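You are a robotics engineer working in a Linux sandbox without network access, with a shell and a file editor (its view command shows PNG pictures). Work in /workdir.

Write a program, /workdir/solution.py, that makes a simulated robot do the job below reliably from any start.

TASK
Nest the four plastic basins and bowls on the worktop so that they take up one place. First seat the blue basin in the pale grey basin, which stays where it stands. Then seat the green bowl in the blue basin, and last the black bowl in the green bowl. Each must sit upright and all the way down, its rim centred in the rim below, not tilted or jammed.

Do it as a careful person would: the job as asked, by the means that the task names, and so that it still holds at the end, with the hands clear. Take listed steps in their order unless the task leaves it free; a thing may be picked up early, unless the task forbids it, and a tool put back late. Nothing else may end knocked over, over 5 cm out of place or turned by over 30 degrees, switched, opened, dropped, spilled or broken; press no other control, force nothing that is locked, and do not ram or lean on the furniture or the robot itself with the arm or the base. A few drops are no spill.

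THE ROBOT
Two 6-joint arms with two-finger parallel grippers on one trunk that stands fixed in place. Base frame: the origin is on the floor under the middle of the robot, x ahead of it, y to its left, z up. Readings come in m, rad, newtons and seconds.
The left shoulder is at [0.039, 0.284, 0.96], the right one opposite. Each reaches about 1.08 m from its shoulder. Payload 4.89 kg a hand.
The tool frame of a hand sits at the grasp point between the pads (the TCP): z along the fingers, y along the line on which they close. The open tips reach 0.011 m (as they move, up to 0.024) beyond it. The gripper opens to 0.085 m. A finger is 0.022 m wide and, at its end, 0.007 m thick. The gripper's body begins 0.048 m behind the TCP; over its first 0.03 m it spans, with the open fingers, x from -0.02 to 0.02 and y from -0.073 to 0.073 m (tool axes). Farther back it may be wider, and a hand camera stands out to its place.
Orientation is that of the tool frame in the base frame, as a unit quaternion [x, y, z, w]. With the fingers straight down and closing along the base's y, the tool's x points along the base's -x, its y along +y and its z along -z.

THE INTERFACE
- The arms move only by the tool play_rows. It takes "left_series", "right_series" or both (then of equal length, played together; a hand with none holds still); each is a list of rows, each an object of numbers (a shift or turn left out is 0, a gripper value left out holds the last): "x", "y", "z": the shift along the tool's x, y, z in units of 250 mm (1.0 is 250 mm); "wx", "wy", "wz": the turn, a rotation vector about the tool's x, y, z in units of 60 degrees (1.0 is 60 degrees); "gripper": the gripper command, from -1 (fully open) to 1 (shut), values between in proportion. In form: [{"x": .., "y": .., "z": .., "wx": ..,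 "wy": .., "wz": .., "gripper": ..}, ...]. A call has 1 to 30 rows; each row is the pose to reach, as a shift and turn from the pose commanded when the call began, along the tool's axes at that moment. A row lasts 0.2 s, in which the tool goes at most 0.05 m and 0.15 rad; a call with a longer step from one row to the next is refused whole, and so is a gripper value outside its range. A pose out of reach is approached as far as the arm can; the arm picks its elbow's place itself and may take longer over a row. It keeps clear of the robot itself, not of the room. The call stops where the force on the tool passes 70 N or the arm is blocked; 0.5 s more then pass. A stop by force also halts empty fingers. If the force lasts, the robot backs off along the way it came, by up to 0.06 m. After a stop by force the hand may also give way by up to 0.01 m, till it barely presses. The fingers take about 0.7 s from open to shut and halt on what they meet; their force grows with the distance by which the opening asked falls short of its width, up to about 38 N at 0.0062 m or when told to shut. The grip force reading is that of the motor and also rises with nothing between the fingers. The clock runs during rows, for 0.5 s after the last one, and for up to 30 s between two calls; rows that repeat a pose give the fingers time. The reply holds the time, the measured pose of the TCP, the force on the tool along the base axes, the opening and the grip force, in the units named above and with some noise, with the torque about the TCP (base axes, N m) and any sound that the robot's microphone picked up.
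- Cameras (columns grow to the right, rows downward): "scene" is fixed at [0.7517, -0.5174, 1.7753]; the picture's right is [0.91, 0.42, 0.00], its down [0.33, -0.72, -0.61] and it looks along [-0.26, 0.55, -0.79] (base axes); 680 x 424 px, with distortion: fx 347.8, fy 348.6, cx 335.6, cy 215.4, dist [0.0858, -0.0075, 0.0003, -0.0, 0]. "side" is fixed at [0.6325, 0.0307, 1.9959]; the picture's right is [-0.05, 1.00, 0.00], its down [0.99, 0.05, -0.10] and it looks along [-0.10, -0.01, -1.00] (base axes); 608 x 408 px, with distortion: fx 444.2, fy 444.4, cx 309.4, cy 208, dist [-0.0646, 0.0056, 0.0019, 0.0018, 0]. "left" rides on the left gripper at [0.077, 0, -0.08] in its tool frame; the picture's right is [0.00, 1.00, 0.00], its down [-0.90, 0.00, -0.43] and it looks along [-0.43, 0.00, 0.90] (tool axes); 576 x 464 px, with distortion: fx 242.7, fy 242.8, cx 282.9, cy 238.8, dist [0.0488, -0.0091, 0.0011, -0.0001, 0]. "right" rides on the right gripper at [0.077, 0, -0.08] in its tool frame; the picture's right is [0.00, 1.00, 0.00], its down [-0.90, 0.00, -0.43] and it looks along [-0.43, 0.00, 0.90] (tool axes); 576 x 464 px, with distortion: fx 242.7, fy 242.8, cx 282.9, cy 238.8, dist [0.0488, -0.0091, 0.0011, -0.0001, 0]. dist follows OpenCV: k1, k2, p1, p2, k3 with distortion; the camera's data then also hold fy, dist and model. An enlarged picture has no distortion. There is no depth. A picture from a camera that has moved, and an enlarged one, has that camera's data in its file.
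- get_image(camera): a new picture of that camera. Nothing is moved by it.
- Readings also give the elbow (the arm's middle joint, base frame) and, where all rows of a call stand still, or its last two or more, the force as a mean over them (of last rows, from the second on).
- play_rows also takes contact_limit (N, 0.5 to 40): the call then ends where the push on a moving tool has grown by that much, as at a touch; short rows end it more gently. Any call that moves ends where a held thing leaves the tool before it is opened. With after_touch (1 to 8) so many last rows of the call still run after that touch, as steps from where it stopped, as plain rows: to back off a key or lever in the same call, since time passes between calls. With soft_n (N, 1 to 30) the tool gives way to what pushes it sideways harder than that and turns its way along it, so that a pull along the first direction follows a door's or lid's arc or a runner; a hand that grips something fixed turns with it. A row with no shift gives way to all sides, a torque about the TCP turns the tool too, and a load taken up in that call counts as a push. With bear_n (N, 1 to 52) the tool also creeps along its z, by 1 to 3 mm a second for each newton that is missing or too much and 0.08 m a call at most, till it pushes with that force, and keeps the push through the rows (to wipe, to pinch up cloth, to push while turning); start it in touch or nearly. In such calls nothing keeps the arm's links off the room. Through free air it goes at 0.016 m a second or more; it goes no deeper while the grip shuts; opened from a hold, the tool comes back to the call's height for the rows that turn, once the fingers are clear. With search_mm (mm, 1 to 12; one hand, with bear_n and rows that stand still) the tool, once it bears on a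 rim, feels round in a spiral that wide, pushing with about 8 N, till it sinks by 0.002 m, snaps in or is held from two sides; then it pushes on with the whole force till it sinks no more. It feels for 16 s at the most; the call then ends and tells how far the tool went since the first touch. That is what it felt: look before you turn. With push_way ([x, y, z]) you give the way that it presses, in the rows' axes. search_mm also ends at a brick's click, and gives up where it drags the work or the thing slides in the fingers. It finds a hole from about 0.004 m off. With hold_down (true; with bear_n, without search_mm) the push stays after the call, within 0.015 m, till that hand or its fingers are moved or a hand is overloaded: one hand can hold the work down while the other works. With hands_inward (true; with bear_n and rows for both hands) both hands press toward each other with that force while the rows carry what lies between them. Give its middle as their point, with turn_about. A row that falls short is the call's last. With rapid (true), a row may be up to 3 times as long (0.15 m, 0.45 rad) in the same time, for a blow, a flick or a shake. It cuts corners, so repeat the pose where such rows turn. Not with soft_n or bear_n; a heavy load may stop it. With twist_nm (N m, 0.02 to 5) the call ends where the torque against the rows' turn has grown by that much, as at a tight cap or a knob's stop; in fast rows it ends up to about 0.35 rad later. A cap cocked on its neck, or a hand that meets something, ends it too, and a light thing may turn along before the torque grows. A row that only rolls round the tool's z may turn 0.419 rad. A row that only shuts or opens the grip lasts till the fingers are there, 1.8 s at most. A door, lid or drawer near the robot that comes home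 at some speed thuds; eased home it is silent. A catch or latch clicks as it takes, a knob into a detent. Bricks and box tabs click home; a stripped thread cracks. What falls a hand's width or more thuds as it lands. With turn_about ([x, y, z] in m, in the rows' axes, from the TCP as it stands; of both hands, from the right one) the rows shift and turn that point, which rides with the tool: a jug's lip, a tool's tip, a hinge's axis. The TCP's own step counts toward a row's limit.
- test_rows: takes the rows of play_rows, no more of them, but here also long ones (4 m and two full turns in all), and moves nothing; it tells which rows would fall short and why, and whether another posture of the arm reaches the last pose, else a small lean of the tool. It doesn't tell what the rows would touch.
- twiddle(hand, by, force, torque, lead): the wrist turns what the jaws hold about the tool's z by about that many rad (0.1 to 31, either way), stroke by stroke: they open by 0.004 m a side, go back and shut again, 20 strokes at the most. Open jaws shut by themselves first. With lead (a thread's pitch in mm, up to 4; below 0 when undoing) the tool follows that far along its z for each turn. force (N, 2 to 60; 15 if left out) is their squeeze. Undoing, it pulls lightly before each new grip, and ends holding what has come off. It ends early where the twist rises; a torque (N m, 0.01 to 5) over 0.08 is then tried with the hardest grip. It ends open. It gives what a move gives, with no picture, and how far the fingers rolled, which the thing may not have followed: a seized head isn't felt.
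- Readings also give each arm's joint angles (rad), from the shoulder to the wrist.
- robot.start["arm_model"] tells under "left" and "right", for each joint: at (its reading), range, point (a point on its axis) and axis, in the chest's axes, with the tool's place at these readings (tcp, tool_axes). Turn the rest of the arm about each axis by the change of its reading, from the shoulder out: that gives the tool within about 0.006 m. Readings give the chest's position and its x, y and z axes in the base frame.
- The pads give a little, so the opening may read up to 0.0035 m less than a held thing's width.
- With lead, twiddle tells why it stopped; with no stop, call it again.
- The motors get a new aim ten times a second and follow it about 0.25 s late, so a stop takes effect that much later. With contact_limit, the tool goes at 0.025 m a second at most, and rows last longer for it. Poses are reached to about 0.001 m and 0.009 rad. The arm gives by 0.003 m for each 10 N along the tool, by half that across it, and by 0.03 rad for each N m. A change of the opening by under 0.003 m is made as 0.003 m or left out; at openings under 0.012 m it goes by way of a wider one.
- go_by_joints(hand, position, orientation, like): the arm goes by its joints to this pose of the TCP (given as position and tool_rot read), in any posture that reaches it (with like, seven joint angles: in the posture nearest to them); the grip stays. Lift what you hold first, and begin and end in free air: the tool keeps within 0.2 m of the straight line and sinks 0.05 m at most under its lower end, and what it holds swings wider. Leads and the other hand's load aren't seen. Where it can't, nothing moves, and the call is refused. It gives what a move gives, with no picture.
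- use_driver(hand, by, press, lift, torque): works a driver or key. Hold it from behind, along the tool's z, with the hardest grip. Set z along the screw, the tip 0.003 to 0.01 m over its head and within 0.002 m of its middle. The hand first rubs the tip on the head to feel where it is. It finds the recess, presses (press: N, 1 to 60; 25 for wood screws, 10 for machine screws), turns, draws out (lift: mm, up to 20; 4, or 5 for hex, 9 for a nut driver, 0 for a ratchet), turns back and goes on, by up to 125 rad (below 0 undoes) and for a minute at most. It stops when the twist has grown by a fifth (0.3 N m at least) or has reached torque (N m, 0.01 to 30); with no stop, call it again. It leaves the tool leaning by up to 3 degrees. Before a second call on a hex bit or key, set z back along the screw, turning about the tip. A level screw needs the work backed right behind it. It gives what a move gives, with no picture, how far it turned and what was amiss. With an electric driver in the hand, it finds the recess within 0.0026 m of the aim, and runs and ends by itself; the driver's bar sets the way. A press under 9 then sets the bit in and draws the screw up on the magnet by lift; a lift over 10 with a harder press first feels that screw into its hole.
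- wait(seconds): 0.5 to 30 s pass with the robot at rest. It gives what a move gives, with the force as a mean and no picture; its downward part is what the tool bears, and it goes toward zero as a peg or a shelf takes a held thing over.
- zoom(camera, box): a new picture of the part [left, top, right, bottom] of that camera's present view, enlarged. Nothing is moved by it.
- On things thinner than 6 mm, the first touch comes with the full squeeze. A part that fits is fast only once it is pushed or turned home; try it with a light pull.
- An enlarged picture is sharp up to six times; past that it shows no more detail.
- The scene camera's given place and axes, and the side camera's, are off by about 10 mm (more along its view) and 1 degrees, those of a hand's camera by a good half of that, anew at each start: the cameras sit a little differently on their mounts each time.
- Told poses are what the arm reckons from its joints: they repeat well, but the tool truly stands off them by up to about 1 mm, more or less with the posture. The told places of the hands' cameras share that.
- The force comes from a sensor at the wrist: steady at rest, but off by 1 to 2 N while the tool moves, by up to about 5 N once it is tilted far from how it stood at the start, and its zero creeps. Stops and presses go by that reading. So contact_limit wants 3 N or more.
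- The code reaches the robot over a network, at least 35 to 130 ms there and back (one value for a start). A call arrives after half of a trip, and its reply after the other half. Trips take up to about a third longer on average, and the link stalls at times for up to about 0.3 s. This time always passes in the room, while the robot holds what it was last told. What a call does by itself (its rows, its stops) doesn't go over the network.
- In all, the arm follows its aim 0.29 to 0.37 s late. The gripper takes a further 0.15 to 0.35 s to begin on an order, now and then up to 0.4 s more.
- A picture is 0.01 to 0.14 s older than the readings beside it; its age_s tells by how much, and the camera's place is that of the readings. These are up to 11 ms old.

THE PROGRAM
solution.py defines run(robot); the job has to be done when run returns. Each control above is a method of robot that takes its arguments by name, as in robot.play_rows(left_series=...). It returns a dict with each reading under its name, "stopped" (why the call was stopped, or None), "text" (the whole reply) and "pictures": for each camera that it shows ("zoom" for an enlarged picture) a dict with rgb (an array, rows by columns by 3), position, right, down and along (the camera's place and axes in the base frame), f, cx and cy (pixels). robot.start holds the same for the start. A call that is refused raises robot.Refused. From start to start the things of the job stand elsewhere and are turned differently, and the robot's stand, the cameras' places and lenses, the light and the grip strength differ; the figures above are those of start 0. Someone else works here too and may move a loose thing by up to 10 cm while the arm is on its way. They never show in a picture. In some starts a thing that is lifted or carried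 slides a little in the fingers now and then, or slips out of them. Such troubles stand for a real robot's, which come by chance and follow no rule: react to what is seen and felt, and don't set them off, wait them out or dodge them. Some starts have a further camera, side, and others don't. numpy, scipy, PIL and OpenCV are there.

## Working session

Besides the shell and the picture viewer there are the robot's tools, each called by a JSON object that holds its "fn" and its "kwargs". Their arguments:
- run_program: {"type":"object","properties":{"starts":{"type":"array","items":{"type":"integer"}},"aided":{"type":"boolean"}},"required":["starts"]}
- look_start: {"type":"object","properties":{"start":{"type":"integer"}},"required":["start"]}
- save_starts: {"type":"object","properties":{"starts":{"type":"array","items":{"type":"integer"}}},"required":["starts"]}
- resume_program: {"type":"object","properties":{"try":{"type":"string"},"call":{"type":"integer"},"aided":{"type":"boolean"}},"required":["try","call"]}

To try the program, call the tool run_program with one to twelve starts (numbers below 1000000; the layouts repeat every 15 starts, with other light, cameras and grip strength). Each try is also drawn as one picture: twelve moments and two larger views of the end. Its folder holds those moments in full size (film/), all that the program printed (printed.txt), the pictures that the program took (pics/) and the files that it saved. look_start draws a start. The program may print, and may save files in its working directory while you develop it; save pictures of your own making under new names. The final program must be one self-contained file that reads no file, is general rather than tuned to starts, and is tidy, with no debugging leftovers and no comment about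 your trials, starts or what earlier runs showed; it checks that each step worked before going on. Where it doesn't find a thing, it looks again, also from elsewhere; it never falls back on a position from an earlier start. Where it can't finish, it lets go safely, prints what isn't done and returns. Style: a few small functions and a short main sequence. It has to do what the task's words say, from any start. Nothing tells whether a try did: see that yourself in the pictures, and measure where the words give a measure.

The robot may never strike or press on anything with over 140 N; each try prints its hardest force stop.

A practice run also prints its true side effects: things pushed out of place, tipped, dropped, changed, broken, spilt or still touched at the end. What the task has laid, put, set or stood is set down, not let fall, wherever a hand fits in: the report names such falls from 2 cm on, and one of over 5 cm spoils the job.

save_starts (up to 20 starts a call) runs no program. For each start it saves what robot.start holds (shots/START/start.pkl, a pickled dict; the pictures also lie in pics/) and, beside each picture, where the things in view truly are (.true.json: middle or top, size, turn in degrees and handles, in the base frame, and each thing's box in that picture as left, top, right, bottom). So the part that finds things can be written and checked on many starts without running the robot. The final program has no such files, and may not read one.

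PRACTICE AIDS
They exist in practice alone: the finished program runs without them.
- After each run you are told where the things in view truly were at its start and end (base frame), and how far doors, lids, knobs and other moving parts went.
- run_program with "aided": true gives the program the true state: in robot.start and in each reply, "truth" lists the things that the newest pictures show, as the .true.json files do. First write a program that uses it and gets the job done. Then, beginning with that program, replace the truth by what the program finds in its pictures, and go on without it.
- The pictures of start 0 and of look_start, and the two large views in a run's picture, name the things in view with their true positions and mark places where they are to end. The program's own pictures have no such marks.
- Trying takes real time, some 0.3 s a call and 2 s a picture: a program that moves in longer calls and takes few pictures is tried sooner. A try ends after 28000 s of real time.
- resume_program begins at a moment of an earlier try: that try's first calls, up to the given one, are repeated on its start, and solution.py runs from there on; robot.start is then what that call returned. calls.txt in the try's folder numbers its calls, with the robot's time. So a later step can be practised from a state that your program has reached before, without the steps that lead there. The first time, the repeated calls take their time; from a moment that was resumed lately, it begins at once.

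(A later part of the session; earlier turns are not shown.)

```bash
cd /workdir/dev; cat part1.py
```

```text
"""Nest four plastic bowls: blue in grey, green in blue, black in green.

Each bowl is found by fitting its rim circle to the pictures, pinched by its wall, measured
again in the fingers, levelled over the rim below, lowered till it touches, and checked.
"""
from collections import namedtuple

import cv2
import numpy as np
from scipy.optimize import least_squares
from scipy.spatial.transform import Rotation

# Rim radius, height, lean of the wall at the rim (rad), depth of the pinch, and how far
# the rim stands above the rim below when the bowl is all the way down (m).
Shape = namedtuple("Shape", "radius height lean pinch seat")
SHAPES = {
    "grey": Shape(0.0948, 0.0845, 0.30, 0.014, 0.0),
    "blue": Shape(0.0946, 0.0845, 0.30, 0.014, 0.018),
    "green": Shape(0.0695, 0.0588, 0.10, 0.012, -0.020),
    "black": Shape(0.0654, 0.0740, 0.32, 0.016, 0.019),
}
ORDER = list(SHAPES)

# A bowl's pose is the centre of its rim and the direction in which it opens.
Bowl = namedtuple("Bowl", "name centre axis")
# Points of a rim (from its centre), where their edges were seen, and the edges' normals.
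Edges = namedtuple("Edges", "spokes pixels normals outline")
Fit = namedtuple("Fit", "bowl edges share")

UP = np.array([0.0, 0.0, 1.0])
DOWNWARD = Rotation.from_quat([0, 1, 0, 0])
USUAL_WORKTOP = 0.9      # where the search begins; the hand's camera then measures it
WALL = 0.003
FINGERTIP = 0.024        # how far the nearly shut fingers reach beyond the TCP
REACH = 0.89             # from an arm's base to the centre of a bowl that it can handle
CELL = 0.004
GRID = np.stack(np.meshgrid(np.arange(0.36, 1.1, CELL), np.arange(-0.9, 0.9, CELL)), axis=-1)
RIM_POINTS = 120
NW = 0.4


# ---------------------------------------------------------------- geometry

def unit(vector):
    return vector / np.linalg.norm(vector, axis=-1, keepdims=True)


def apart(a, b):
    """Distance seen from above."""
    return float(np.hypot(a[0] - b[0], a[1] - b[1]))


def turn_between(a, b):
    return Rotation.align_vectors([b], [a])[0]


def tilt(bowl):
    return float(np.degrees(np.arccos(np.clip(bowl.axis[2], -1, 1))))


def spokes(bowl, count=RIM_POINTS):
    """Vectors from the rim's centre to points all round the rim."""
    angle = np.arange(count) * 2 * np.pi / count
    flat = np.c_[np.cos(angle), np.sin(angle), np.zeros(count)]
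    return turn_between(UP, bowl.axis).apply(flat) * SHAPES[bowl.name].radius


def bowl_outline(bowl):
    """Points whose hull holds the bowl."""
    shape, rim = SHAPES[bowl.name], spokes(bowl, 36)
    foot = rim * (1 - np.tan(shape.lean) * shape.height / shape.radius) - bowl.axis * shape.height
    return bowl.centre + np.r_[rim, foot]


def gripper_outline(gap):
    """Sets of points, in the tool frame, whose hulls hold the pads, the links and the palm."""
    tip = np.array([0, gap / 2, 0.024 - 0.013 * (gap / 0.085) ** 2])
    pad = tip + [[0.011, y, z] for y in (0, 0.008) for z in (0, -0.04)]
    link = np.r_[tip + [[0.015, 0, -0.036], [0.015, 0.022, -0.042]], [[0.014, 0.06, -0.055], [0.02, 0.01, -0.055]]]
    palm = np.array([[0.03, 0.04, -0.05], [0.03, -0.04, -0.05], [0.04, 0.04, -0.07], [0.04, -0.04, -0.07]])
    return [np.r_[part, part * [-1, 1, 1]] * [1, side, 1] for part in (pad, link, palm) for side in (-1, 1)]


# ---------------------------------------------------------------- seeing

def above(value, level, softness):
    return np.clip(0.5 + (value - level) / (2 * softness), 0, 1)


def likeness(rgb, name):
    """How much colours look like a bowl's, or like the worktop's wood, from 0 to 1."""
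    red, green, blue = np.moveaxis(np.log(rgb + 6), -1, 0)
    bright = rgb.max(axis=-1)
    if name == "blue":
        return above(blue - red, 0.33, 0.15) * above(blue - green, 0.08, 0.08)
    if name == "green":
        return above(green - red, 0.08, 0.08) * above(green - blue, 0.04, 0.06)
    if name == "grey":
        return above(-abs(blue - red - 0.1), -0.3, 0.1) * above(blue - green, -0.15, 0.06) * above(bright, 70, 20)
    if name == "black":
        dark = above(-bright, -45, 25)
        sheen = above(-np.ptp(rgb, axis=-1), -24, 10) * above(-bright, -150, 50)
        return (dark + np.maximum(dark, sheen)) / 2 * above(rgb[..., 0] + 3 - 0.9 * rgb[..., 1], 0, 4)
    return above(red - blue, 0.2, 0.08) * above(red - green, 0.02, 0.04) * above(green - blue, 0.08, 0.04)


class View:
    """A picture, its camera corrected for a mounting error, and the parts that are hidden."""

    def __init__(self, picture, error=np.zeros(6)):
        self.picture, self.error = picture, error
        self.rgb = cv2.GaussianBlur(picture["rgb"].astype(np.float32), (0, 0), 0.7)
        self.eye = np.asarray(picture["position"])
        self.axes = np.array([picture["right"], picture["down"], picture["along"]])
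        self.clear = np.zeros(self.rgb.shape[:2], np.uint8)
        self.clear[4:-4, 4:-4] = 1

    def project(self, points, error=None):
        error = self.error if error is None else error
        seen = (points - self.eye) @ self.axes.T @ Rotation.from_rotvec(error[3:]).as_matrix() + error[:3]
        flat = seen[..., :2] / np.maximum(seen[..., 2:], 0.005)
        flat *= 2 / np.maximum(2, np.linalg.norm(flat, axis=-1, keepdims=True))
        x, y, camera = flat[..., 0], flat[..., 1], self.picture
        k1, k2, p1, p2, k3 = camera.get("dist", np.zeros(5))
        r2 = x * x + y * y
        radial = 1 + r2 * (k1 + r2 * (k2 + r2 * k3))
        u = x * radial + 2 * p1 * x * y + p2 * (r2 + 2 * x * x)
        v = y * radial + 2 * p2 * x * y + p1 * (r2 + 2 * y * y)
        return np.stack([camera["cx"] + camera["f"] * u, camera["cy"] + camera.get("fy", camera["f"]) * v], -1)

    def hide(self, points, margin=6):
        hull = cv2.convexHull(self.project(points).round().astype(np.int32))
        cv2.fillConvexPoly(self.clear, hull, 0)
        cv2.polylines(self.clear, [hull], True, 0, 2 * margin)

    def colours(self, pixels):
        return cv2.remap(self.rgb, pixels.astype(np.float32), None, cv2.INTER_LINEAR, borderMode=cv2.BORDER_REPLICATE)

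    def shows(self, pixels):
        return cv2.remap(self.clear, pixels.astype(np.float32), None, cv2.INTER_NEAREST) > 0

    def from_above(self, name, height):
        """Likeness and visibility of every cell of the grid, laid level at a height."""
        pixels = self.project(np.dstack([GRID, np.full(GRID.shape[:2], height)]))
        return likeness(self.colours(pixels), name), self.shows(pixels)


def rim_votes(view, name, height):
    """For every cell, the share of a level rim round it at which the bowl's colour ends."""
    like, shown = view.from_above(name, height)
    shown = cv2.erode(shown.astype(np.uint8), np.ones((3, 3)))
    radius = SHAPES[name].radius / CELL
    offsets = np.mgrid[-30:31, -30:31].astype(np.float32)
    distance = np.hypot(*offsets) + 1e-6
    ring = np.exp(-0.5 * ((distance - radius) / 1.5) ** 2) / (2 * np.pi * radius * distance)
    return -sum(cv2.filter2D(slope * shown, -1, offset * ring, borderType=cv2.BORDER_CONSTANT)
                for slope, offset in zip(np.gradient(like), offsets))


def peaks(votes, count, least):
    """The places with the most votes, best first."""
    votes, places = votes.copy(), []
    while len(places) < count and votes.max() > least:
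        places.append(GRID[np.unravel_index(votes.argmax(), votes.shape)])
        votes[np.linalg.norm(GRID - places[-1], axis=-1) < 0.04] = 0
    return places


def rim_edges(view, bowl, reach):
    """Edges within `reach` pixels of the rim, and at how many points the rim is the bowl's outline.

    On the outline the bowl's colour ends. On the near side, where the outer wall shows
    beyond the rim, only the shading changes; that is trusted once the rim is close.
    """
    rim = spokes(bowl)
    pixels = view.project(bowl.centre + rim)
    normals = unit(np.roll(pixels, 1, 0) - np.roll(pixels, -1, 0))[:, ::-1] * [1, -1]
    normals *= np.sign(np.sum(normals * (pixels - pixels.mean(0))))
    lean = SHAPES[bowl.name].lean - 0.01
    outward = unit(rim) * np.cos(lean) - bowl.axis * np.sin(lean)
    wall_shows = np.sum(outward * unit(view.eye - bowl.centre - rim), 1)
    shown = view.shows(pixels[None])[0]
    outline, near_side = shown & (wall_shows < 0), shown & (wall_shows > 0.06) & (reach <= 6)

    steps = np.arange(-reach - 3, reach + 3.1, 0.5)
    lines = pixels[:, None] + steps[:, None] * normals[:, None]
    colours = view.colours(lines)
    like, change = likeness(colours, bowl.name), np.gradient(colours, axis=1)
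    own = unit(np.sum(colours * like[..., None], axis=(0, 1)) + 1e-6)
    slope = np.linalg.norm(change - 0.8 * outline[:, None, None] * (change @ own)[..., None] * own, axis=-1)
    inside, beyond = (like[:, :-12] + like[:, 2:-10]) / 2, (like[:, 10:-2] + like[:, 12:]) / 2
    gate = np.where(outline[:, None], inside - beyond, np.where(bowl.name == "black", inside, inside * beyond))
    score = slope[:, 6:-6] * gate * (gate > 0.2) * view.shows(lines)[:, 6:-6]
    found = (outline & (score.max(1) > 0.3)) | (near_side & (score.max(1) > 1.0))
    near = score.argmax(1)[:, None] + 6 + np.arange(-3, 4)
    weight = np.take_along_axis(slope, near, 1) ** 3 + 1e-9
    pixels = pixels + normals * (np.sum(weight * steps[near], 1) / weight.sum(1))[:, None]
    return Edges(rim[found], pixels[found], normals[found], outline[found]), int(outline.sum())


def misfit(view, edges, points, error=None):
    return np.sum((view.project(points, error) - edges.pixels) * edges.normals, 1)


def staying(guess, height_slack=0.02, tilt_slack=0.2):
    """What is known of a resting bowl: about its height and its tilt."""
    return lambda bowl: np.r_[(bowl.centre[2] - guess.centre[2]) / height_slack, (bowl.axis - guess.axis) / tilt_slack]


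def fit_rim(view, bowl, prior=None, reaches=(14, 10, 6, 3, 3)):
    """Move a guessed rim onto the edges. None if too little of its outline is found."""
    prior = prior or staying(bowl)
    for reach in reaches:
        edges, sought = rim_edges(view, bowl, reach)
        if edges.outline.sum() < RIM_POINTS // 8:
            return None
        hinges = unit(spokes(bowl, 4)[:2])

        def moved(change):
            turn = Rotation.from_rotvec(change[3:] @ hinges)
            return Bowl(bowl.name, bowl.centre + change[:3], turn.apply(bowl.axis)), turn.apply(edges.spokes)

        def residuals(change):
            trial, rim = moved(change)
            off = misfit(view, edges, trial.centre + rim) * np.where(edges.outline, 1, NW)
            return np.r_[off / (1 + (off / (0.2 * reach)) ** 2) ** 0.35, prior(trial)]

        bowl, rim = moved(least_squares(residuals, np.zeros(5), x_scale=[1, 1, 1, 10, 10], max_nfev=12).x)
    good = edges.outline & (abs(misfit(view, edges, bowl.centre + rim)) < 1.2)
    if good.sum() < max(RIM_POINTS // 6, 0.65 * sought):
        return None
    return Fit(bowl, Edges(rim[good], *(part[good] for part in edges[1:])), good.sum() / sought)


def best(fits):
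    return max(filter(None, fits), key=lambda fit: len(fit.edges.spokes) * fit.share, default=None)


def find_rim(view, name, near, heights, **slack):
    """The best supported rim of this bowl near a place, starting out level at one of the heights."""
    nearby = np.linalg.norm(GRID - near[:2], axis=-1) < 0.2
    guesses = [Bowl(name, np.r_[place, height], UP)
               for height in heights for place in peaks(rim_votes(view, name, height) * nearby, 2, 0.12)]
    fits = [fit_rim(view, guess, staying(guess, **slack)) for guess in guesses]
    return best(fit for fit in fits if fit and min(heights) - 0.03 < fit.bowl.centre[2] < max(heights) + 0.05)


def rough_places(views, name, height):
    """Where several cameras, each a few centimetres off, agree on seeing a bowl."""
    votes = sum(cv2.dilate(np.maximum(rim_votes(view, name, height), 0) ** 2, np.ones((7, 7))) for view in views)
    return [np.r_[place, height] for place in peaks(cv2.GaussianBlur(votes, (0, 0), 2), 3, 0.03)]


def solve_mount(sightings):
    """A camera's mounting error from several views of one level rim; also that rim and the misfit."""
    def residuals(unknown):
        offs = [misfit(view, fit.edges, unknown[6:] + fit.edges.spokes * [1, 1, 0], unknown[:6])
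                for view, fit in sightings]
        return np.concatenate(offs + [unknown[:3] / 0.01, unknown[3:6] / 0.02])

    bowl = sightings[-1][1].bowl
    solved = least_squares(residuals, np.r_[np.zeros(6), bowl.centre], loss="soft_l1", f_scale=0.5, x_scale=0.001)
    return solved.x[:6], Bowl(bowl.name, solved.x[6:], UP), float(np.sqrt(np.mean(solved.fun ** 2)))
```

```bash
cd /workdir/dev; cat part2.py
```

```text
# ---------------------------------------------------------------- one arm

PS = 0.0004


class Setback(Exception):
    """A step did not work as planned."""


class Arm:
    def __init__(self, robot, name, readings):
        self.robot, self.name, self.readings = robot, name, readings
        self.side = 1 if name == "left" else -1
        self.base = np.array(robot.start["arm_model"][name]["point"][0][:2])
        self.mount_error = None
        self.held = None         # the bowl in the fingers, in the tool frame

    @property
    def position(self):
        return np.array(self.readings[self.name + "_position"])

    @property
    def rotation(self):
        return Rotation.from_quat(self.readings[self.name + "_tool_rot"])

    @property
    def gap(self):
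        return self.readings[self.name + "_finger_gap"]

    def play(self, rows, **options):
        reply = self.robot.play_rows(**{self.name + "_series": rows}, **options)
        self.readings.update(reply)
        return reply["stopped"]

    def rows_to(self, poses):
        back, here = self.rotation.inv(), self.position
        steps = [np.r_[back.apply(position - here) / 0.25, (back * rotation).as_rotvec() / (np.pi / 3)]
                 for position, rotation in poses]
        return [dict(zip(("x", "y", "z", "wx", "wy", "wz"), map(float, step))) for step in steps]

    def follow(self, points, rotation, stride=0.04, **options):
        """Go through the points while turning, easing in and out. Returns why it stopped, if it did."""
        points, start = np.vstack([self.position, points]), self.rotation
        way = np.r_[0, np.cumsum(np.linalg.norm(np.diff(points, axis=0), axis=1) + 1e-9)]
        turn = (start.inv() * rotation).as_rotvec()
        count = int(np.pi / 2 * max(way[-1] / stride, np.linalg.norm(turn) / 0.13)) + 1
        shares = np.r_[(1 - np.cos(np.pi * np.arange(1, count + 1) / count)) / 2, 1]
        poses = [(np.array([np.interp(share * way[-1], way, column) for column in points.T]),
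                  start * Rotation.from_rotvec(share * turn)) for share in shares]
        for first in range(0, len(poses), 30):
            stopped = self.play(self.rows_to(poses[first:first + 30]), **options)
            if stopped:
                return stopped
        return None

    def move(self, points, rotation=None, **options):
        stopped = self.follow(points, self.rotation if rotation is None else rotation, **options)
        if stopped or np.linalg.norm(self.position - np.atleast_2d(points)[-1]) > 0.012:
            raise Setback(f"the {self.name} arm did not arrive: {stopped or 'it fell short'}")

    def travel(self, position, rotation, height):
        """Go to a pose without crossing below a height."""
        ends = (self.position, position)
        self.move([np.r_[end[:2], max(end[2], height)] for end in ends] + [position], rotation)

    def grip(self, gap):
        self.play([{"gripper": 1 - 2 * gap / 0.085}])

    def view(self, picture=None):
        picture = picture or self.robot.get_image(camera=self.name)["pictures"][self.name]
        view = View(picture, np.zeros(6) if self.mount_error is None else self.mount_error)
        for part in gripper_outline(self.gap):
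            view.hide(self.position + self.rotation.apply(part), 16 if self.mount_error is None else 6)
        return view

    def bearing(self, place):
        """The direction from a place to the arm's base, as an angle."""
        return np.arctan2(*(self.base - place[:2])[::-1])

    def facing(self, bearing, lean, axis=UP):
        """The tool's rotation along a leaning wall on that side of a bowl, and the way to that side."""
        outward = turn_between(UP, axis).apply([np.cos(bearing), np.sin(bearing), 0])
        along = -np.cos(lean) * axis - np.sin(lean) * outward
        across = self.side * (np.cos(lean) * outward - np.sin(lean) * axis)
        return Rotation.from_matrix(np.c_[np.cross(across, along), across, along]), outward

    def pinch_pose(self, bowl, bearing):
        shape = SHAPES[bowl.name]
        rotation, outward = self.facing(bearing, shape.lean, bowl.axis)
        rim = bowl.centre + outward * (shape.radius - WALL / 2)
        return rim + rotation.apply([0, 0, shape.pinch - FINGERTIP]), rotation

    def to_tool(self, bowl):
        back = self.rotation.inv()
        return Bowl(bowl.name, back.apply(bowl.centre - self.position), back.apply(bowl.axis))

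    def to_base(self, bowl):
        return Bowl(bowl.name, self.position + self.rotation.apply(bowl.centre), self.rotation.apply(bowl.axis))

    def reach_to(self, place):
        return apart(self.base, place)

    def park(self):
        place = np.array([0.38, 0.5 * self.side, 1.25])
        if np.linalg.norm(self.position - place) > 0.02:
            self.travel(place, DOWNWARD, 1.1)

    def check_hold(self):
        if not 0.0012 < self.gap < 0.009:
            raise Setback(f"the {self.held.name} bowl is not in the {self.name} hand")

    def measure_held(self):
        """Measure how the bowl lies in the fingers. Returns the view with that bowl hidden."""
        self.check_hold()
        view, (name, centre, axis) = self.view(), self.held
        back, here = self.rotation.inv().as_matrix(), self.position

        def pinched(bowl):
            """The wall passes between the pads, about parallel to them."""
            middle, opening = back @ (bowl.centre - here), back @ bowl.axis
            outward = unit(middle @ opening * opening - middle)
            rim = middle + outward * (SHAPES[name].radius - WALL / 2)
            return np.r_[rim[1] / PS, (opening - axis) / 0.05]

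        def fit_from(swing, reaches):
            guess = self.to_base(Bowl(name, swing.apply(centre), swing.apply(axis)))
            return fit_rim(view, guess, pinched, reaches)

        fit = fit_from(Rotation.identity(), (10, 6, 6, 3, 3))
        if not fit or fit.share < 0.85:
            swings = Rotation.from_rotvec(0.15 * np.r_[np.zeros((1, 3)), np.eye(3), -np.eye(3)])
            fit = best([fit] + [fit_from(swing, (24, 14, 10, 6, 6, 3, 3)) for swing in swings])
        if not fit:
            raise Setback(f"the {name} bowl cannot be made out in the hand")
        self.held = self.to_tool(fit.bowl)
        view.hide(bowl_outline(fit.bowl))
        return view

    def holding_at(self, centre, rotation=None):
        """The tool's pose that holds the bowl upright with the centre of its rim at a point."""
        rotation = self.rotation if rotation is None else rotation
        rotation = turn_between(rotation.apply(self.held.axis), UP) * rotation
        return centre - rotation.apply(self.held.centre), rotation

    def let_go(self):
        """Open just enough to clear the wall and draw the fingers out along it."""
        self.held = None
        self.grip(max(self.gap, 0.008))
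        self.move(self.position - self.rotation.apply([0, 0, 0.06]), stride=0.02)
```

```bash
cd /workdir/dev; cat part3.py; cat debug.py; cat show.py; ls ../runs
```

```text
# ---------------------------------------------------------------- the job

class Job:
    def __init__(self, robot):
        self.robot = robot
        readings = dict(robot.start)
        self.arms = [Arm(robot, name, readings) for name in ("left", "right")]
        self.worktop = USUAL_WORKTOP
        self.known = {}          # each bowl as last seen
        self.stands = []         # places on the worktop where a bowl has been seen standing
        self.level = 1           # which bowl of ORDER is to be seated next
        self.disturbed = True    # the stack has to be checked before anything goes into it
        views = self.all_views(robot.start["pictures"])
        for name in ORDER:
            for place in rough_places(views, name, self.worktop + SHAPES[name].height)[:1]:
                self.known[name] = Bowl(name, place, UP)

    @property
    def outer(self):
        """The bowl whose rim is the stack's outline."""
        return self.known[ORDER[min(self.level - 1, 1)]]

    @property
    def stacker(self):
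        return min(self.arms, key=lambda arm: arm.reach_to(self.outer.centre))

    def all_views(self, pictures):
        hands = {arm.name: arm for arm in self.arms}
        return [hands[camera].view(picture) if camera in hands else View(picture)
                for camera, picture in pictures.items()]

    def arm_for(self, place):
        """The stacking arm if it reaches the place, else the nearer one; the other is parked."""
        nearer = min(self.arms, key=lambda arm: arm.reach_to(place))
        chosen = self.stacker if "grey" in self.known and self.stacker.reach_to(place) < REACH - 0.03 else nearer
        for arm in self.arms:
            if arm is not chosen:
                arm.park()
        return chosen

    # Looking

    def look(self, arm, place, swing=0.0, lean=0.25, out=0.08, up=0.12):
        """A view of a rim's place from above the side that faces the arm."""
        rotation, outward = arm.facing(arm.bearing(place) + swing, lean)
        arm.travel(place + outward * out + UP * up, rotation, self.worktop + 0.16)
        if abs(arm.gap - 0.03) > 0.005:
            arm.grip(0.03)
        return arm.view()

    def calibrate(self, arm, bowl):
        """Find how the hand's camera is mounted, and the worktop's height, from views of a level bowl."""
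        sightings = []
        for pose in 2 * [(0, 0.3, 0.1, 0.2), (-0.8, 0.1, 0.02, 0.14), (0, 0.5, 0.15, 0.1), (0.8, 0.2, 0.05, 0.12)]:
            view = self.look(arm, bowl.centre, *pose)
            fit = find_rim(view, bowl.name, bowl.centre, [bowl.centre[2]])
            if fit:
                bowl = fit.bowl
                sightings = sightings[-3:] + [(view, fit)]
            if len(sightings) == 4:
                error, solved, residual = solve_mount(sightings)
                if residual < 0.5:
                    if all(other.mount_error is None for other in self.arms):
                        self.worktop = solved.centre[2] - SHAPES[bowl.name].height
                    arm.mount_error = error
                    return solved
        raise Setback(f"the views of the {arm.name} hand's camera do not agree")

    def places_to_look(self, name):
        """Where the bowl was last, then wherever the cameras suggest as the hands stand elsewhere."""
        height = self.worktop + SHAPES[name].height
        if name in self.known:
            yield self.known[name].centre
        for sideways in (0.5, 0.2):
            for arm in self.arms:
                arm.travel(np.array([0.55, sideways * arm.side, 1.3]), DOWNWARD, self.worktop + 0.2)
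            pictures = {camera: self.robot.get_image(camera=camera)["pictures"][camera]
                        for camera in self.robot.start["pictures"]}
            for place in rough_places(self.all_views(pictures), name, height):
                if min(arm.reach_to(place) for arm in self.arms) < REACH + 0.05:
                    yield place

    def sight(self, view, name, place):
        """The bowl as a view shows it at or near a place, at any height that it may have come to."""
        standing = self.worktop + SHAPES[name].height
        fit = find_rim(view, name, place, [place[2]])
        if not fit or fit.share < 0.85:
            fit = best([fit, find_rim(view, name, place, standing + np.array([0, 0.025, 0.05]))])
        return fit and fit.bowl

    def follow_stack(self, view):
        """Take the stack's place from a view in which its outer rim shows. Returns whether it did."""
        outer, slack = self.outer, dict(height_slack=0.0002, tilt_slack=0.002)
        fit = (fit_rim(view, outer, staying(outer, **slack))
               or find_rim(view, outer.name, outer.centre, [outer.centre[2]], **slack))
        for name in ORDER[:self.level] if fit else []:
            bowl = self.known[name]
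            self.known[name] = bowl._replace(centre=bowl.centre + (fit.bowl.centre - outer.centre) * [1, 1, 0])
        return bool(fit)

    def locate(self, name):
        """Measure a bowl from close by with the hand that would take it."""
        for place in self.places_to_look(name):
            for swing in (0.0, -0.6, 0.6):
                arm = self.arm_for(place)
                view = self.look(arm, place, swing)
                bowl = self.sight(view, name, place)
                if bowl and arm.mount_error is None:
                    place = self.calibrate(arm, bowl).centre
                elif bowl and apart(bowl.centre, place) > 0.04:
                    place = bowl.centre
                elif bowl:
                    self.known[name] = bowl
                    if self.level > 1 and apart(bowl.centre, self.outer.centre) < 0.2:
                        self.follow_stack(view)
                    if abs(bowl.centre[2] - SHAPES[name].height - self.worktop) < 0.005:
                        self.stands.append(bowl.centre[:2])
                    return bowl
                elif swing:
                    break
        raise Missing(f"the {name} bowl is nowhere to be seen standing within reach")

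    def in_stack(self, bowl):
        raised = bowl.centre[2] - SHAPES[bowl.name].height - self.worktop > 0.01
        return raised and apart(bowl.centre, self.outer.centre) < 0.13

    def is_seated(self, bowl):
        """Upright, all the way down and centred. A basin hides its twin, but fits it only when centred."""
        below = self.known[ORDER[self.level - 1]]
        high = bowl.centre[2] - below.centre[2] - SHAPES[bowl.name].seat
        centred = self.level == 1 or apart(bowl.centre, below.centre) < 0.004
        return tilt(bowl) < 2.5 and abs(high) < 0.004 and centred

    # Handling

    def others(self, name):
        return [bowl for bowl in self.known.values() if bowl.name != name]

    def pinch_side(self, arm, bowl):
        """Where to pinch: facing the arm, away from other bowls, and where a tilted rim is high."""
        def cost(swing):
            position, _ = arm.pinch_pose(bowl, arm.bearing(bowl.centre) + swing)
            room = min(abs(apart(position, other.centre) - SHAPES[other.name].radius)
                       for other in self.others(bowl.name))
            return 0.008 * swing ** 2 - min(room, 0.05) - position[2]
        return arm.bearing(bowl.centre) + min(np.linspace(-1.2, 1.2, 13), key=cost)

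    def pick(self, arm, bowl):
        """Pinch the bowl's wall, having seen it again from just above, and raise it a little."""
        arm.grip(0.018 if self.in_stack(bowl) else 0.03)
        bearing = self.pinch_side(arm, bowl)
        position, rotation = arm.pinch_pose(bowl, bearing)
        arm.travel(position - rotation.apply([0, 0, 0.06]), rotation, bowl.centre[2] + 0.06)
        fit = fit_rim(arm.view(), bowl, staying(bowl, 0.001, 0.01))
        if not fit or apart(fit.bowl.centre, bowl.centre) > 0.01:
            raise Setback(f"the {bowl.name} bowl is no longer where it was")
        arm.move(*arm.pinch_pose(fit.bowl, bearing), stride=0.02, contact_limit=6)
        arm.held = arm.to_tool(fit.bowl)
        arm.grip(0)
        arm.check_hold()
        arm.move(arm.position + UP * 0.03, stride=0.015)
        arm.measure_held()

    def clear_height(self, name, place):
        """The lowest height for a carried bowl's rim at a place."""
        shape, foot = SHAPES[name], self.worktop + 0.035
        for other in self.others(name):
            room = apart(place, other.centre) - SHAPES[other.name].radius - shape.radius - 0.03
            foot = max(foot, bowl_outline(other)[:, 2].max() + 0.025 - 0.8 * max(room, 0))
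        return foot + shape.height

    def carry(self, arm, place):
        """Carry the held bowl, upright and clear of the others, till it is over a place."""
        bowl = arm.to_base(arm.held)
        rims = np.array([np.r_[point, self.clear_height(bowl.name, point)]
                         for point in np.linspace(bowl.centre[:2], place[:2], 20)])
        facing, _ = arm.facing(arm.bearing(place), SHAPES[bowl.name].lean)
        end, rotation = arm.holding_at(rims[-1], facing)
        arm.move(rims + np.linspace(arm.position - bowl.centre, end - rims[-1], 20), rotation, stride=0.03)

    def lower(self, arm, centre):
        """Lower the held bowl till it touches, and let go if that is where its rim should end."""
        touched = arm.follow(*arm.holding_at(centre - UP * 0.01), stride=0.006, contact_limit=3.5)
        arm.check_hold()
        bowl = self.known[arm.held.name] = arm.to_base(arm.held)
        if not touched or bowl.centre[2] - centre[2] > 0.01:
            raise Setback(f"the {bowl.name} bowl did not come to rest where it should")
        arm.let_go()

    def seat(self, arm):
        """Centre the held bowl over the rim below, looking at both, and lower it in."""
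        name = arm.held.name

        def goal(above_seat=0.0):
            return self.known[ORDER[self.level - 1]].centre + UP * (SHAPES[name].seat + above_seat)

        self.disturbed = True
        for _ in range(4):
            self.carry(arm, goal())
            if not self.follow_stack(arm.measure_held()):
                raise Setback("the stack is no longer where it was")
            if apart(arm.to_base(arm.held).centre, goal()) < 0.015:
                break
        arm.move(*arm.holding_at(np.r_[goal()[:2], self.clear_height(name, goal())]), stride=0.02)
        arm.move(*arm.holding_at(goal(0.015)), stride=0.02, contact_limit=5)
        arm.measure_held()
        arm.move(*arm.holding_at(goal(0.008)), stride=0.01, contact_limit=5)
        self.lower(arm, goal())

    def free_place(self, arm, name):
        """A place where a bowl has stood, now free, that this arm and the stacking arm both reach."""
        def cost(place):
            room = min(apart(place, other.centre) - SHAPES[other.name].radius for other in self.others(name))
            reach = max(arm.reach_to(place), self.stacker.reach_to(place))
            return reach + 10 * max(0, SHAPES[name].radius + 0.04 - room)
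        return min(self.stands, key=cost)

    def set_down(self, arm):
        name = arm.held.name
        centre = np.r_[self.free_place(arm, name), self.worktop + SHAPES[name].height]
        self.carry(arm, centre)
        arm.measure_held()
        self.lower(arm, centre)

    def advance(self):
        """Look at the bowl whose turn it is and do the one thing that brings it on."""
        if "grey" not in self.known or (self.level == 1 and self.stacker.mount_error is None):
            self.locate("grey")
        bowl = self.locate(ORDER[self.level])
        if self.in_stack(bowl) and self.is_seated(bowl):
            print(f"The {bowl.name} bowl is seated.")
            self.level, self.disturbed = self.level + 1, False
        elif self.disturbed and not self.in_stack(bowl):
            if self.level == 1:
                self.locate("grey")
            self.level, self.disturbed = max(1, self.level - 1), False
        else:
            arm = self.arm_for(bowl.centre)
            straight_in = arm is self.stacker and not self.in_stack(bowl)
            self.pick(arm, bowl)
            self.seat(arm) if straight_in else self.set_down(arm)

    def recover(self):
        """After a setback, put down what is still held and get the fingers clear."""
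        for arm in self.arms:
            if arm.held:
                self.known[arm.held.name] = arm.to_base(arm.held)
                try:
                    arm.check_hold()
                    self.set_down(arm)
                except Setback:
                    if arm.held and arm.gap > 0.0012:
                        arm.follow(arm.position - UP * 0.2, arm.rotation, contact_limit=4)
            if arm.held or arm.position[2] < self.worktop + 0.14:
                arm.let_go()


class Missing(Exception):
    """A bowl cannot be found."""


def run(robot):
    job = Job(robot)
    job.disturbed = False
    try:
        for _ in range(14):
            try:
                job.advance()
            except Setback as setback:
                print("Trying again:", setback)
                job.recover()
            if job.level == len(ORDER):
                break
    except (Missing, Setback, robot.Refused) as trouble:
        print("Stopping:", trouble)
    for arm in job.arms:
        arm.park()
    for name, below in zip(ORDER[job.level:], ORDER[job.level - 1:]):
        print(f"Not done: the {name} bowl is not seated in the {below} one.")


# ---- development logging
import pickle as _pk, time as _time
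_L=open('log.txt','w'); _S={'truth':None,'t':0,'n':0,'views':[]}
def _log(*a): print('%6.1f'%_S['t'],*a,file=_L,flush=True)
def _b(b): return b and '%s %s tilt %.1f'%(b.name,(b.centre*1000).round(1).tolist(),tilt(b))
def _tr(name=None):
    T=_S['truth']
    if not T: return ''
    if isinstance(T,dict): T=T.get('things',T)
    return ' | '+'; '.join('%s %s t%s'%({.086:'basin',.06:'green',.076:'black'}.get(t['size'][2]),[round(x*1000) for x in t['centre']],t['tilt']) for t in T if 'centre' in t and ('bowl' in t['name'] or 'basin' in t['name']) and (name is None or abs(t['size'][2]-SHAPES[name].height)<0.004))
def _wrap(cls,m,post):
    f=getattr(cls,m)
    def g(self,*a,**k):
        try: r=f(self,*a,**k)
        except Exception as e:
            _log('!!',m,repr(e)[:200]); raise
        post(self,r,*a,**k); return r
    setattr(cls,m,g)
def _play(s,r,rows,**k):
    R=s.readings; _S['t']=R['time_s']
    snd=[l for l in R['text'].split('\n') if 'sound' in l or 'heard' in l or 'thud' in l]
    if r or snd or len(rows)==1: _log('   play',s.name,len(rows),(s.position*1000).round(1).tolist(),'gap',s.gap,'F',R[s.name+'_ft_force'],(r or '')[:110],snd)
_wrap(Arm,'play',_play)
def _mh(s,r):
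    b=s.to_base(s.held); rim=s.held.centre+spokes(s.held,360); p=rim[np.hypot(rim[:,0],rim[:,1]).argmin()]
    _log(' held',_b(b),'mid',((b.centre-b.axis*(SHAPES[b.name].height/2-.0008))*1000).round(1).tolist(),'depth %.1f y %.1f'%((FINGERTIP-p[2])*1000,p[1]*1000),_tr(b.name))
_wrap(Arm,'measure_held',_mh)
_wrap(Job,'locate',lambda s,r,n:_log('located',_b(r),'| outer',_b(s.outer),_tr()))
_wrap(Job,'calibrate',lambda s,r,a,b:_log('calibrated',a.name,(a.mount_error*1000).round(1).tolist(),_b(r),'top %.4f'%s.worktop))
_wrap(Job,'follow_stack',lambda s,r,v:_log(' stack',r,_b(s.outer),_tr('blue')))
_wrap(Job,'is_seated',lambda s,r,b,*a:_log('SEATED?',r,b.name,'tilt %.1f high %.1f off %.1f'%(tilt(b),1000*(b.centre[2]-s.known[ORDER[ORDER.index(b.name)-1]].centre[2]-SHAPES[b.name].seat),1000*apart(b.centre,s.known[ORDER[ORDER.index(b.name)-1]].centre))))
for _m in ('pick','seat','set_down','recover','carry'): _wrap(Job,_m,lambda s,r,*a,_m=_m:_log(_m,'done'))
_fr=fit_rim
def fit_rim(view,guess,*a,**k):
    r=_fr(view,guess,*a,**k)
    if not any(v is view for v in _S['views']): _S['views'].append(view); view.fits=[]; view.t=_S['t']
    view.fits.append((tuple(guess),None,r and (tuple(r.bowl),r.edges.pixels,r.share),np.packbits(view.clear)))
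    return r
_av=Arm.view
def _view(s,picture=None):
    v=_av(s,picture); v.meta=dict(hand=s.name,pos=s.position,quat=s.rotation.as_quat(),gap=s.gap,held=s.held and tuple(s.held),truth=_S['truth']); return v
Arm.view=_view
_run=run
class _R:
    def __init__(s,r): s.r=r; s.start=r.start; s.Refused=r.Refused
    def __getattr__(s,n): return getattr(s.r,n)
    def get_image(s,**k):
        r=s.r.get_image(**k); _S['truth']=r.get('truth'); return r
def run(robot):
    t=_time.process_time()
    globals()['print']=lambda *a,**k: __import__('builtins').print(*a,**k) if k else (_log('>>',*a),__import__('builtins').print(' '.join(map(str,a))[:110]))
    try: _run(_R(robot))
    finally:
        _log('end cpu %.1f'%(_time.process_time()-t))
        _pk.dump([(v.t,v.picture,v.error,v.fits,v.meta) for v in _S['views']],open('views.pkl','wb'))
import pickle,sys,cv2,numpy as np
from part1 import *
def tile(t,p,err,fits,meta=None,sc=1.0):
    v=View(p,err); im=cv2.resize(p['rgb'][...,::-1],None,fx=2,fy=2,interpolation=cv2.INTER_CUBIC)
    im=(255*(im/255.)**0.75).astype(np.uint8)
    done=set()
    for g,k,r,cl in sorted(fits,key=lambda f:-(len(f[2][1])*f[2][2] if f[2] else 0)):
        if g[0] in done: continue
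        done.add(g[0])
        b=Bowl(*(r[0] if r else g))
        if len(done)==1 and cl is not None:
            m=np.unpackbits(cl)[:v.clear.size].reshape(v.clear.shape); cs,_=cv2.findContours(cv2.resize(m,None,fx=2,fy=2),cv2.RETR_LIST,cv2.CHAIN_APPROX_NONE); cv2.drawContours(im,cs,-1,(255,255,255),1)
        for q in v.project(b.centre+spokes(b,60)): cv2.circle(im,tuple((q*2+.5).round().astype(int)),2,(0,255,255) if r else (255,0,255),-1)
        if r:
            for q in r[1]: cv2.circle(im,tuple((q*2+.5).round().astype(int)),2,(0,0,255),-1)
    cv2.putText(im,'%.1f'%t,(10,40),0,1.2,(255,255,255),2)
    return cv2.resize(im,(int(576*sc),int(464*sc)),interpolation=cv2.INTER_AREA)
if __name__=='__main__':
    ims=[]
    for a in sys.argv[1:]:
        run,ts=a.split(':'); V=pickle.load(open(f'../runs/{run}/views.pkl','rb'))
        for t in ts.split(','): ims.append(tile(*min(V,key=lambda v:abs(v[0]-float(t)))))
    while len(ims)%3: ims.append(ims[0]*0)
    cv2.imwrite('m.png',np.vstack([np.hstack(ims[i:i+3]) for i in range(0,len(ims),3)]))
002_start0
003_start0
006_start22
006_start44
006_start5
006_start52
007_start0
007_start5
008_start0
008_start44
008_start5
008_start52
```

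```bash
cd /workdir/runs; cut -c1-230 008_start0/log.txt | grep -v "play" | head -90
```

```text
  23.1 calibrated left [-1.2, -0.5, -6.2, 5.9, 4.5, 1.2] grey [601.9, 390.1, 982.3] tilt 0.0 top 0.8978
  27.7 located grey [602.2, 389.7, 981.7] tilt 0.3 | outer grey [602.2, 389.7, 981.7] tilt 0.3  | basin [623, 122, 943] t0; green [608, -120, 930] t0; black [594, -300, 938] t0; basin [602, 390, 943] t0
  31.3 located blue [623.8, 121.5, 981.2] tilt 0.2 | outer grey [602.2, 389.7, 981.7] tilt 0.3  | basin [623, 122, 943] t0; green [608, -120, 930] t0; black [594, -300, 938] t0; basin [602, 390, 943] t0
  41.0  held blue [626.3, 125.1, 1009.3] tilt 1.0 mid [625.5, 125.0, 967.9] depth 13.9 y 1.4  | basin [622, 127, 972] t1; basin [602, 390, 943] t0
  41.0 pick done
  45.2 carry done
  45.2  held blue [601.3, 389.9, 1092.0] tilt 0.6 mid [601.1, 390.3, 1050.5] depth 14.5 y 1.4  | basin [597, 390, 1054] t0; basin [602, 390, 943] t0
  45.2  stack True grey [603.0, 390.1, 981.7] tilt 0.3  | basin [597, 390, 1054] t0; basin [602, 390, 943] t0
  50.8  held blue [602.5, 389.6, 1015.3] tilt 0.4 mid [602.7, 389.4, 973.9] depth 14.9 y 1.4  | basin [599, 389, 978] t1; basin [602, 390, 943] t0
  57.5 seat done
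  60.5 located blue [600.8, 389.8, 1000.6] tilt 0.3 | outer grey [603.0, 390.1, 981.7] tilt 0.3  | basin [600, 390, 962] t1; green [608, -120, 930] t0; black [594, -300, 938] t0; basin [601, 390, 943] t0
  60.5 SEATED? True blue tilt 0.3 high 0.8 off 2.2
  60.5 >> The blue bowl is seated.
  65.9 located green [608.9, -120.9, 956.7] tilt 0.6 | outer blue [600.8, 389.8, 1000.6] tilt 0.3  | basin [600, 390, 962] t1; green [608, -120, 930] t0; black [594, -300, 938] t0
  75.6  held green [608.4, -121.0, 985.6] tilt 1.0 mid [608.1, -120.7, 957.0] depth 11.7 y 1.5  | green [607, -120, 959] t1
  75.6 pick done
  83.6 carry done
  83.6  held green [600.8, 388.9, 1086.2] tilt 0.7 mid [600.5, 388.7, 1057.6] depth 13.4 y 1.4  | green [600, 389, 1059] t0
  83.6  stack True blue [601.3, 390.0, 1000.6] tilt 0.3  | basin [600, 390, 962] t1; basin [601, 390, 943] t0
  90.0  held green [601.5, 389.7, 993.8] tilt 1.3 mid [601.9, 390.2, 965.2] depth 11.0 y 1.4  | green [600, 390, 968] t1
  96.6 seat done
  99.4  stack True blue [599.2, 390.8, 1000.6] tilt 0.3  | basin [598, 391, 962] t1; basin [597, 391, 943] t0
  99.4 located green [599.2, 391.0, 983.0] tilt 3.0 | outer blue [599.2, 390.8, 1000.6] tilt 0.3  | basin [598, 391, 962] t1; green [597, 391, 955] t2; black [594, -300, 938] t0; basin [597, 391, 943] t0
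  99.4 SEATED? False green tilt 3.0 high 2.4 off 0.2
 109.7  held green [597.7, 390.0, 1010.7] tilt 3.4 mid [596.0, 390.0, 982.2] depth 10.9 y 1.5  | green [595, 390, 984] t3
 109.7 pick done
 114.5 carry done
 114.5  held green [624.7, 121.8, 1024.3] tilt 0.2 mid [624.8, 121.8, 995.7] depth 10.8 y 1.5  | green [624, 122, 998] t1
 122.8 set_down done
 125.8 located green [623.8, 121.2, 956.7] tilt 0.7 | outer blue [599.2, 390.8, 1000.6] tilt 0.3  | basin [596, 391, 962] t1; green [623, 122, 930] t0; black [594, -300, 938] t0; basin [596, 391, 943] t0
 129.0 located blue [595.9, 390.7, 1000.7] tilt 1.2 | outer grey [601.3, 391.0, 981.7] tilt 0.3  | basin [596, 391, 962] t1; green [623, 122, 930] t0; black [594, -300, 938] t0; basin [596, 391, 943] t0
 129.0 SEATED? True blue tilt 1.2 high 1.0 off 5.5
 129.0 >> The blue bowl is seated.
 132.2 located green [623.7, 121.3, 956.8] tilt 0.8 | outer blue [595.9, 390.7, 1000.7] tilt 1.2  | basin [596, 391, 962] t1; green [623, 122, 930] t0; black [594, -300, 938] t0; basin [596, 391, 943] t0
 142.3  held green [621.6, 119.5, 986.3] tilt 1.4 mid [621.0, 119.8, 957.7] depth 13.1 y 1.5  | green [620, 120, 960] t0
 142.3 pick done
 146.7 carry done
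 146.7  held green [596.5, 390.2, 1085.7] tilt 0.4 mid [596.3, 390.1, 1057.1] depth 12.7 y 1.5  | green [595, 390, 1059] t0
 146.7  stack True blue [596.6, 390.8, 1000.7] tilt 1.2  | basin [596, 391, 962] t1; basin [596, 391, 943] t0
 153.2  held green [596.6, 391.0, 994.2] tilt 0.9 mid [596.8, 391.4, 965.6] depth 11.3 y 1.4  | green [595, 391, 969] t1
 159.8 seat done
 162.7  stack True blue [591.9, 391.0, 1000.7] tilt 1.2  | basin [592, 391, 962] t1; basin [592, 391, 943] t0
 162.7 located green [593.2, 391.0, 982.6] tilt 2.2 | outer blue [591.9, 391.0, 1000.7] tilt 1.2  | basin [592, 391, 962] t1; green [592, 391, 955] t2; black [594, -300, 938] t0; basin [592, 391, 943] t0
 162.7 SEATED? True green tilt 2.2 high 1.9 off 1.3
 162.7 >> The green bowl is seated.
 186.0 calibrated right [9.5, 3.9, -4.0, -6.6, -5.1, 14.7] black [594.2, -300.5, 973.2] tilt 0.0 top 0.8978
 190.7 located black [594.0, -300.1, 973.5] tilt 0.1 | outer blue [591.9, 391.0, 1000.7] tilt 1.2  | basin [592, 391, 962] t1; green [592, 391, 955] t2; black [594, -300, 938] t0; basin [592, 391, 943] t0
 201.4  held black [594.5, -300.4, 1001.6] tilt 1.0 mid [594.9, -300.9, 965.5] depth 14.4 y -1.3  | black [592, -301, 968] t0
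 201.4 pick done
 204.4 carry done
 204.4  held black [608.6, -120.9, 1007.4] tilt 0.3 mid [608.5, -120.7, 971.2] depth 14.6 y -1.3  | black [606, -121, 974] t1
 211.2 set_down done
 222.0 located black [606.6, -121.3, 970.8] tilt 0.1 | outer blue [591.9, 391.0, 1000.7] tilt 1.2  | basin [592, 391, 962] t1; green [592, 391, 955] t2; black [606, -121, 938] t0
 231.8  held black [606.5, -121.8, 1000.3] tilt 0.6 mid [606.7, -121.5, 964.1] depth 15.6 y 1.5  | black [605, -120, 968] t0
 231.8 pick done
 238.4 carry done
 238.4  held black [593.1, 390.6, 1101.4] tilt 0.5 mid [592.9, 390.8, 1065.2] depth 15.8 y 1.3  | black [590, 390, 1069] t0
 238.4  stack True blue [592.2, 391.1, 1000.7] tilt 1.2  | basin [592, 391, 962] t1; basin [592, 391, 943] t0
 244.7  held black [592.9, 391.7, 1017.9] tilt 1.2 mid [592.2, 391.4, 981.7] depth 18.3 y 1.3  | black [591, 391, 984] t1
 251.9 seat done
 255.1  stack True blue [593.3, 390.7, 1000.7] tilt 1.2  | basin [594, 391, 962] t1; basin [593, 391, 943] t0
 255.1 located black [590.1, 390.6, 1000.8] tilt 4.1 | outer blue [593.3, 390.7, 1000.7] tilt 1.2  | basin [594, 391, 962] t1; green [594, 391, 955] t3; black [592, 391, 967] t3; basin [593, 391, 943] t0
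 255.1 SEATED? False black tilt 4.1 high -0.8 off 4.5
 261.2 !! pick Setback("the left arm did not arrive: stopped in row 4 (left hand): the force on the tool changed by as much as was asked; the commanded pose now lies on the row's line, as far along as the tool got")
 261.2 >> Trying again: the left arm did not arrive: stopped in row 4 (left hand): the force on the tool changed by as much as was asked; the commanded pose now lies on the row's line, as far along as the tool got
 264.2 recover done
 267.2  stack True blue [594.4, 390.5, 1000.7] tilt 1.2  | basin [595, 390, 962] t1; basin [595, 391, 943] t0
 267.2 located black [591.8, 391.5, 1000.4] tilt 3.7 | outer blue [594.4, 390.5, 1000.7] tilt 1.2  | basin [595, 390, 962] t1; green [596, 390, 955] t3; black [593, 390, 967] t3; basin [595, 391, 943] t0
 267.2 SEATED? False black tilt 3.7 high -1.2 off 4.1
 273.2 !! pick Setback("the left arm did not arrive: stopped in row 4 (left hand): the force on the tool changed by as much as was asked; the commanded pose now lies on the row's line, as far along as the tool got")
 273.2 >> Trying again: the left arm did not arrive: stopped in row 4 (left hand): the force on the tool changed by as much as was asked; the commanded pose now lies on the row's line, as far along as the tool got
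 276.2 recover done
 279.0  stack True blue [596.1, 389.3, 1000.7] tilt 1.2  | basin [597, 389, 962] t1; basin [597, 389, 943] t0
 279.0 located black [593.8, 392.4, 1000.7] tilt 3.5 | outer blue [596.1, 389.3, 1000.7] tilt 1.2  | basin [597, 389, 962] t1; green [597, 389, 955] t3; black [595, 391, 967] t3; basin [597, 389, 943] t0
 279.0 SEATED? False black tilt 3.5 high -0.9 off 4.8
 285.1 !! pick Setback("the left arm did not arrive: stopped in row 4 (left hand): the force on the tool changed by as much as was asked; the commanded pose now lies on the row's line, as far along as the tool got")
 285.1 >> Trying again: the left arm did not arrive: stopped in row 4 (left hand): the force on the tool changed by as much as was asked; the commanded pose now lies on the row's line, as far along as the tool got
 288.1 recover done
 290.9  stack True blue [599.5, 390.3, 1000.7] tilt 1.2  | basin [600, 390, 962] t1; basin [600, 391, 943] t0
 290.9 located black [599.1, 394.1, 1001.0] tilt 2.6 | outer blue [599.5, 390.3, 1000.7] tilt 1.2  | basin [600, 390, 962] t1; green [600, 390, 955] t2; black [598, 392, 967] t2; basin [600, 391, 943] t0
 290.9 SEATED? False black tilt 2.6 high -0.6 off 4.1
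 301.2 !! measure_held Setback('the black bowl cannot be made out in the hand')
 301.2 !! pick Setback('the black bowl cannot be made out in the hand')
 301.2 >> Trying again: the black bowl cannot be made out in the hand
 306.3 carry done
 306.3  held black [625.4, 123.7, 1034.5] tilt 1.5 mid [624.9, 122.8, 998.3] depth 12.2 y 1.4  | black [622, 124, 1002] t2
 314.5 set_down done
 314.5 recover done
 319.3 >> Not done: the black bowl is not seated in the green one.
 319.3 end cpu 7.3
```

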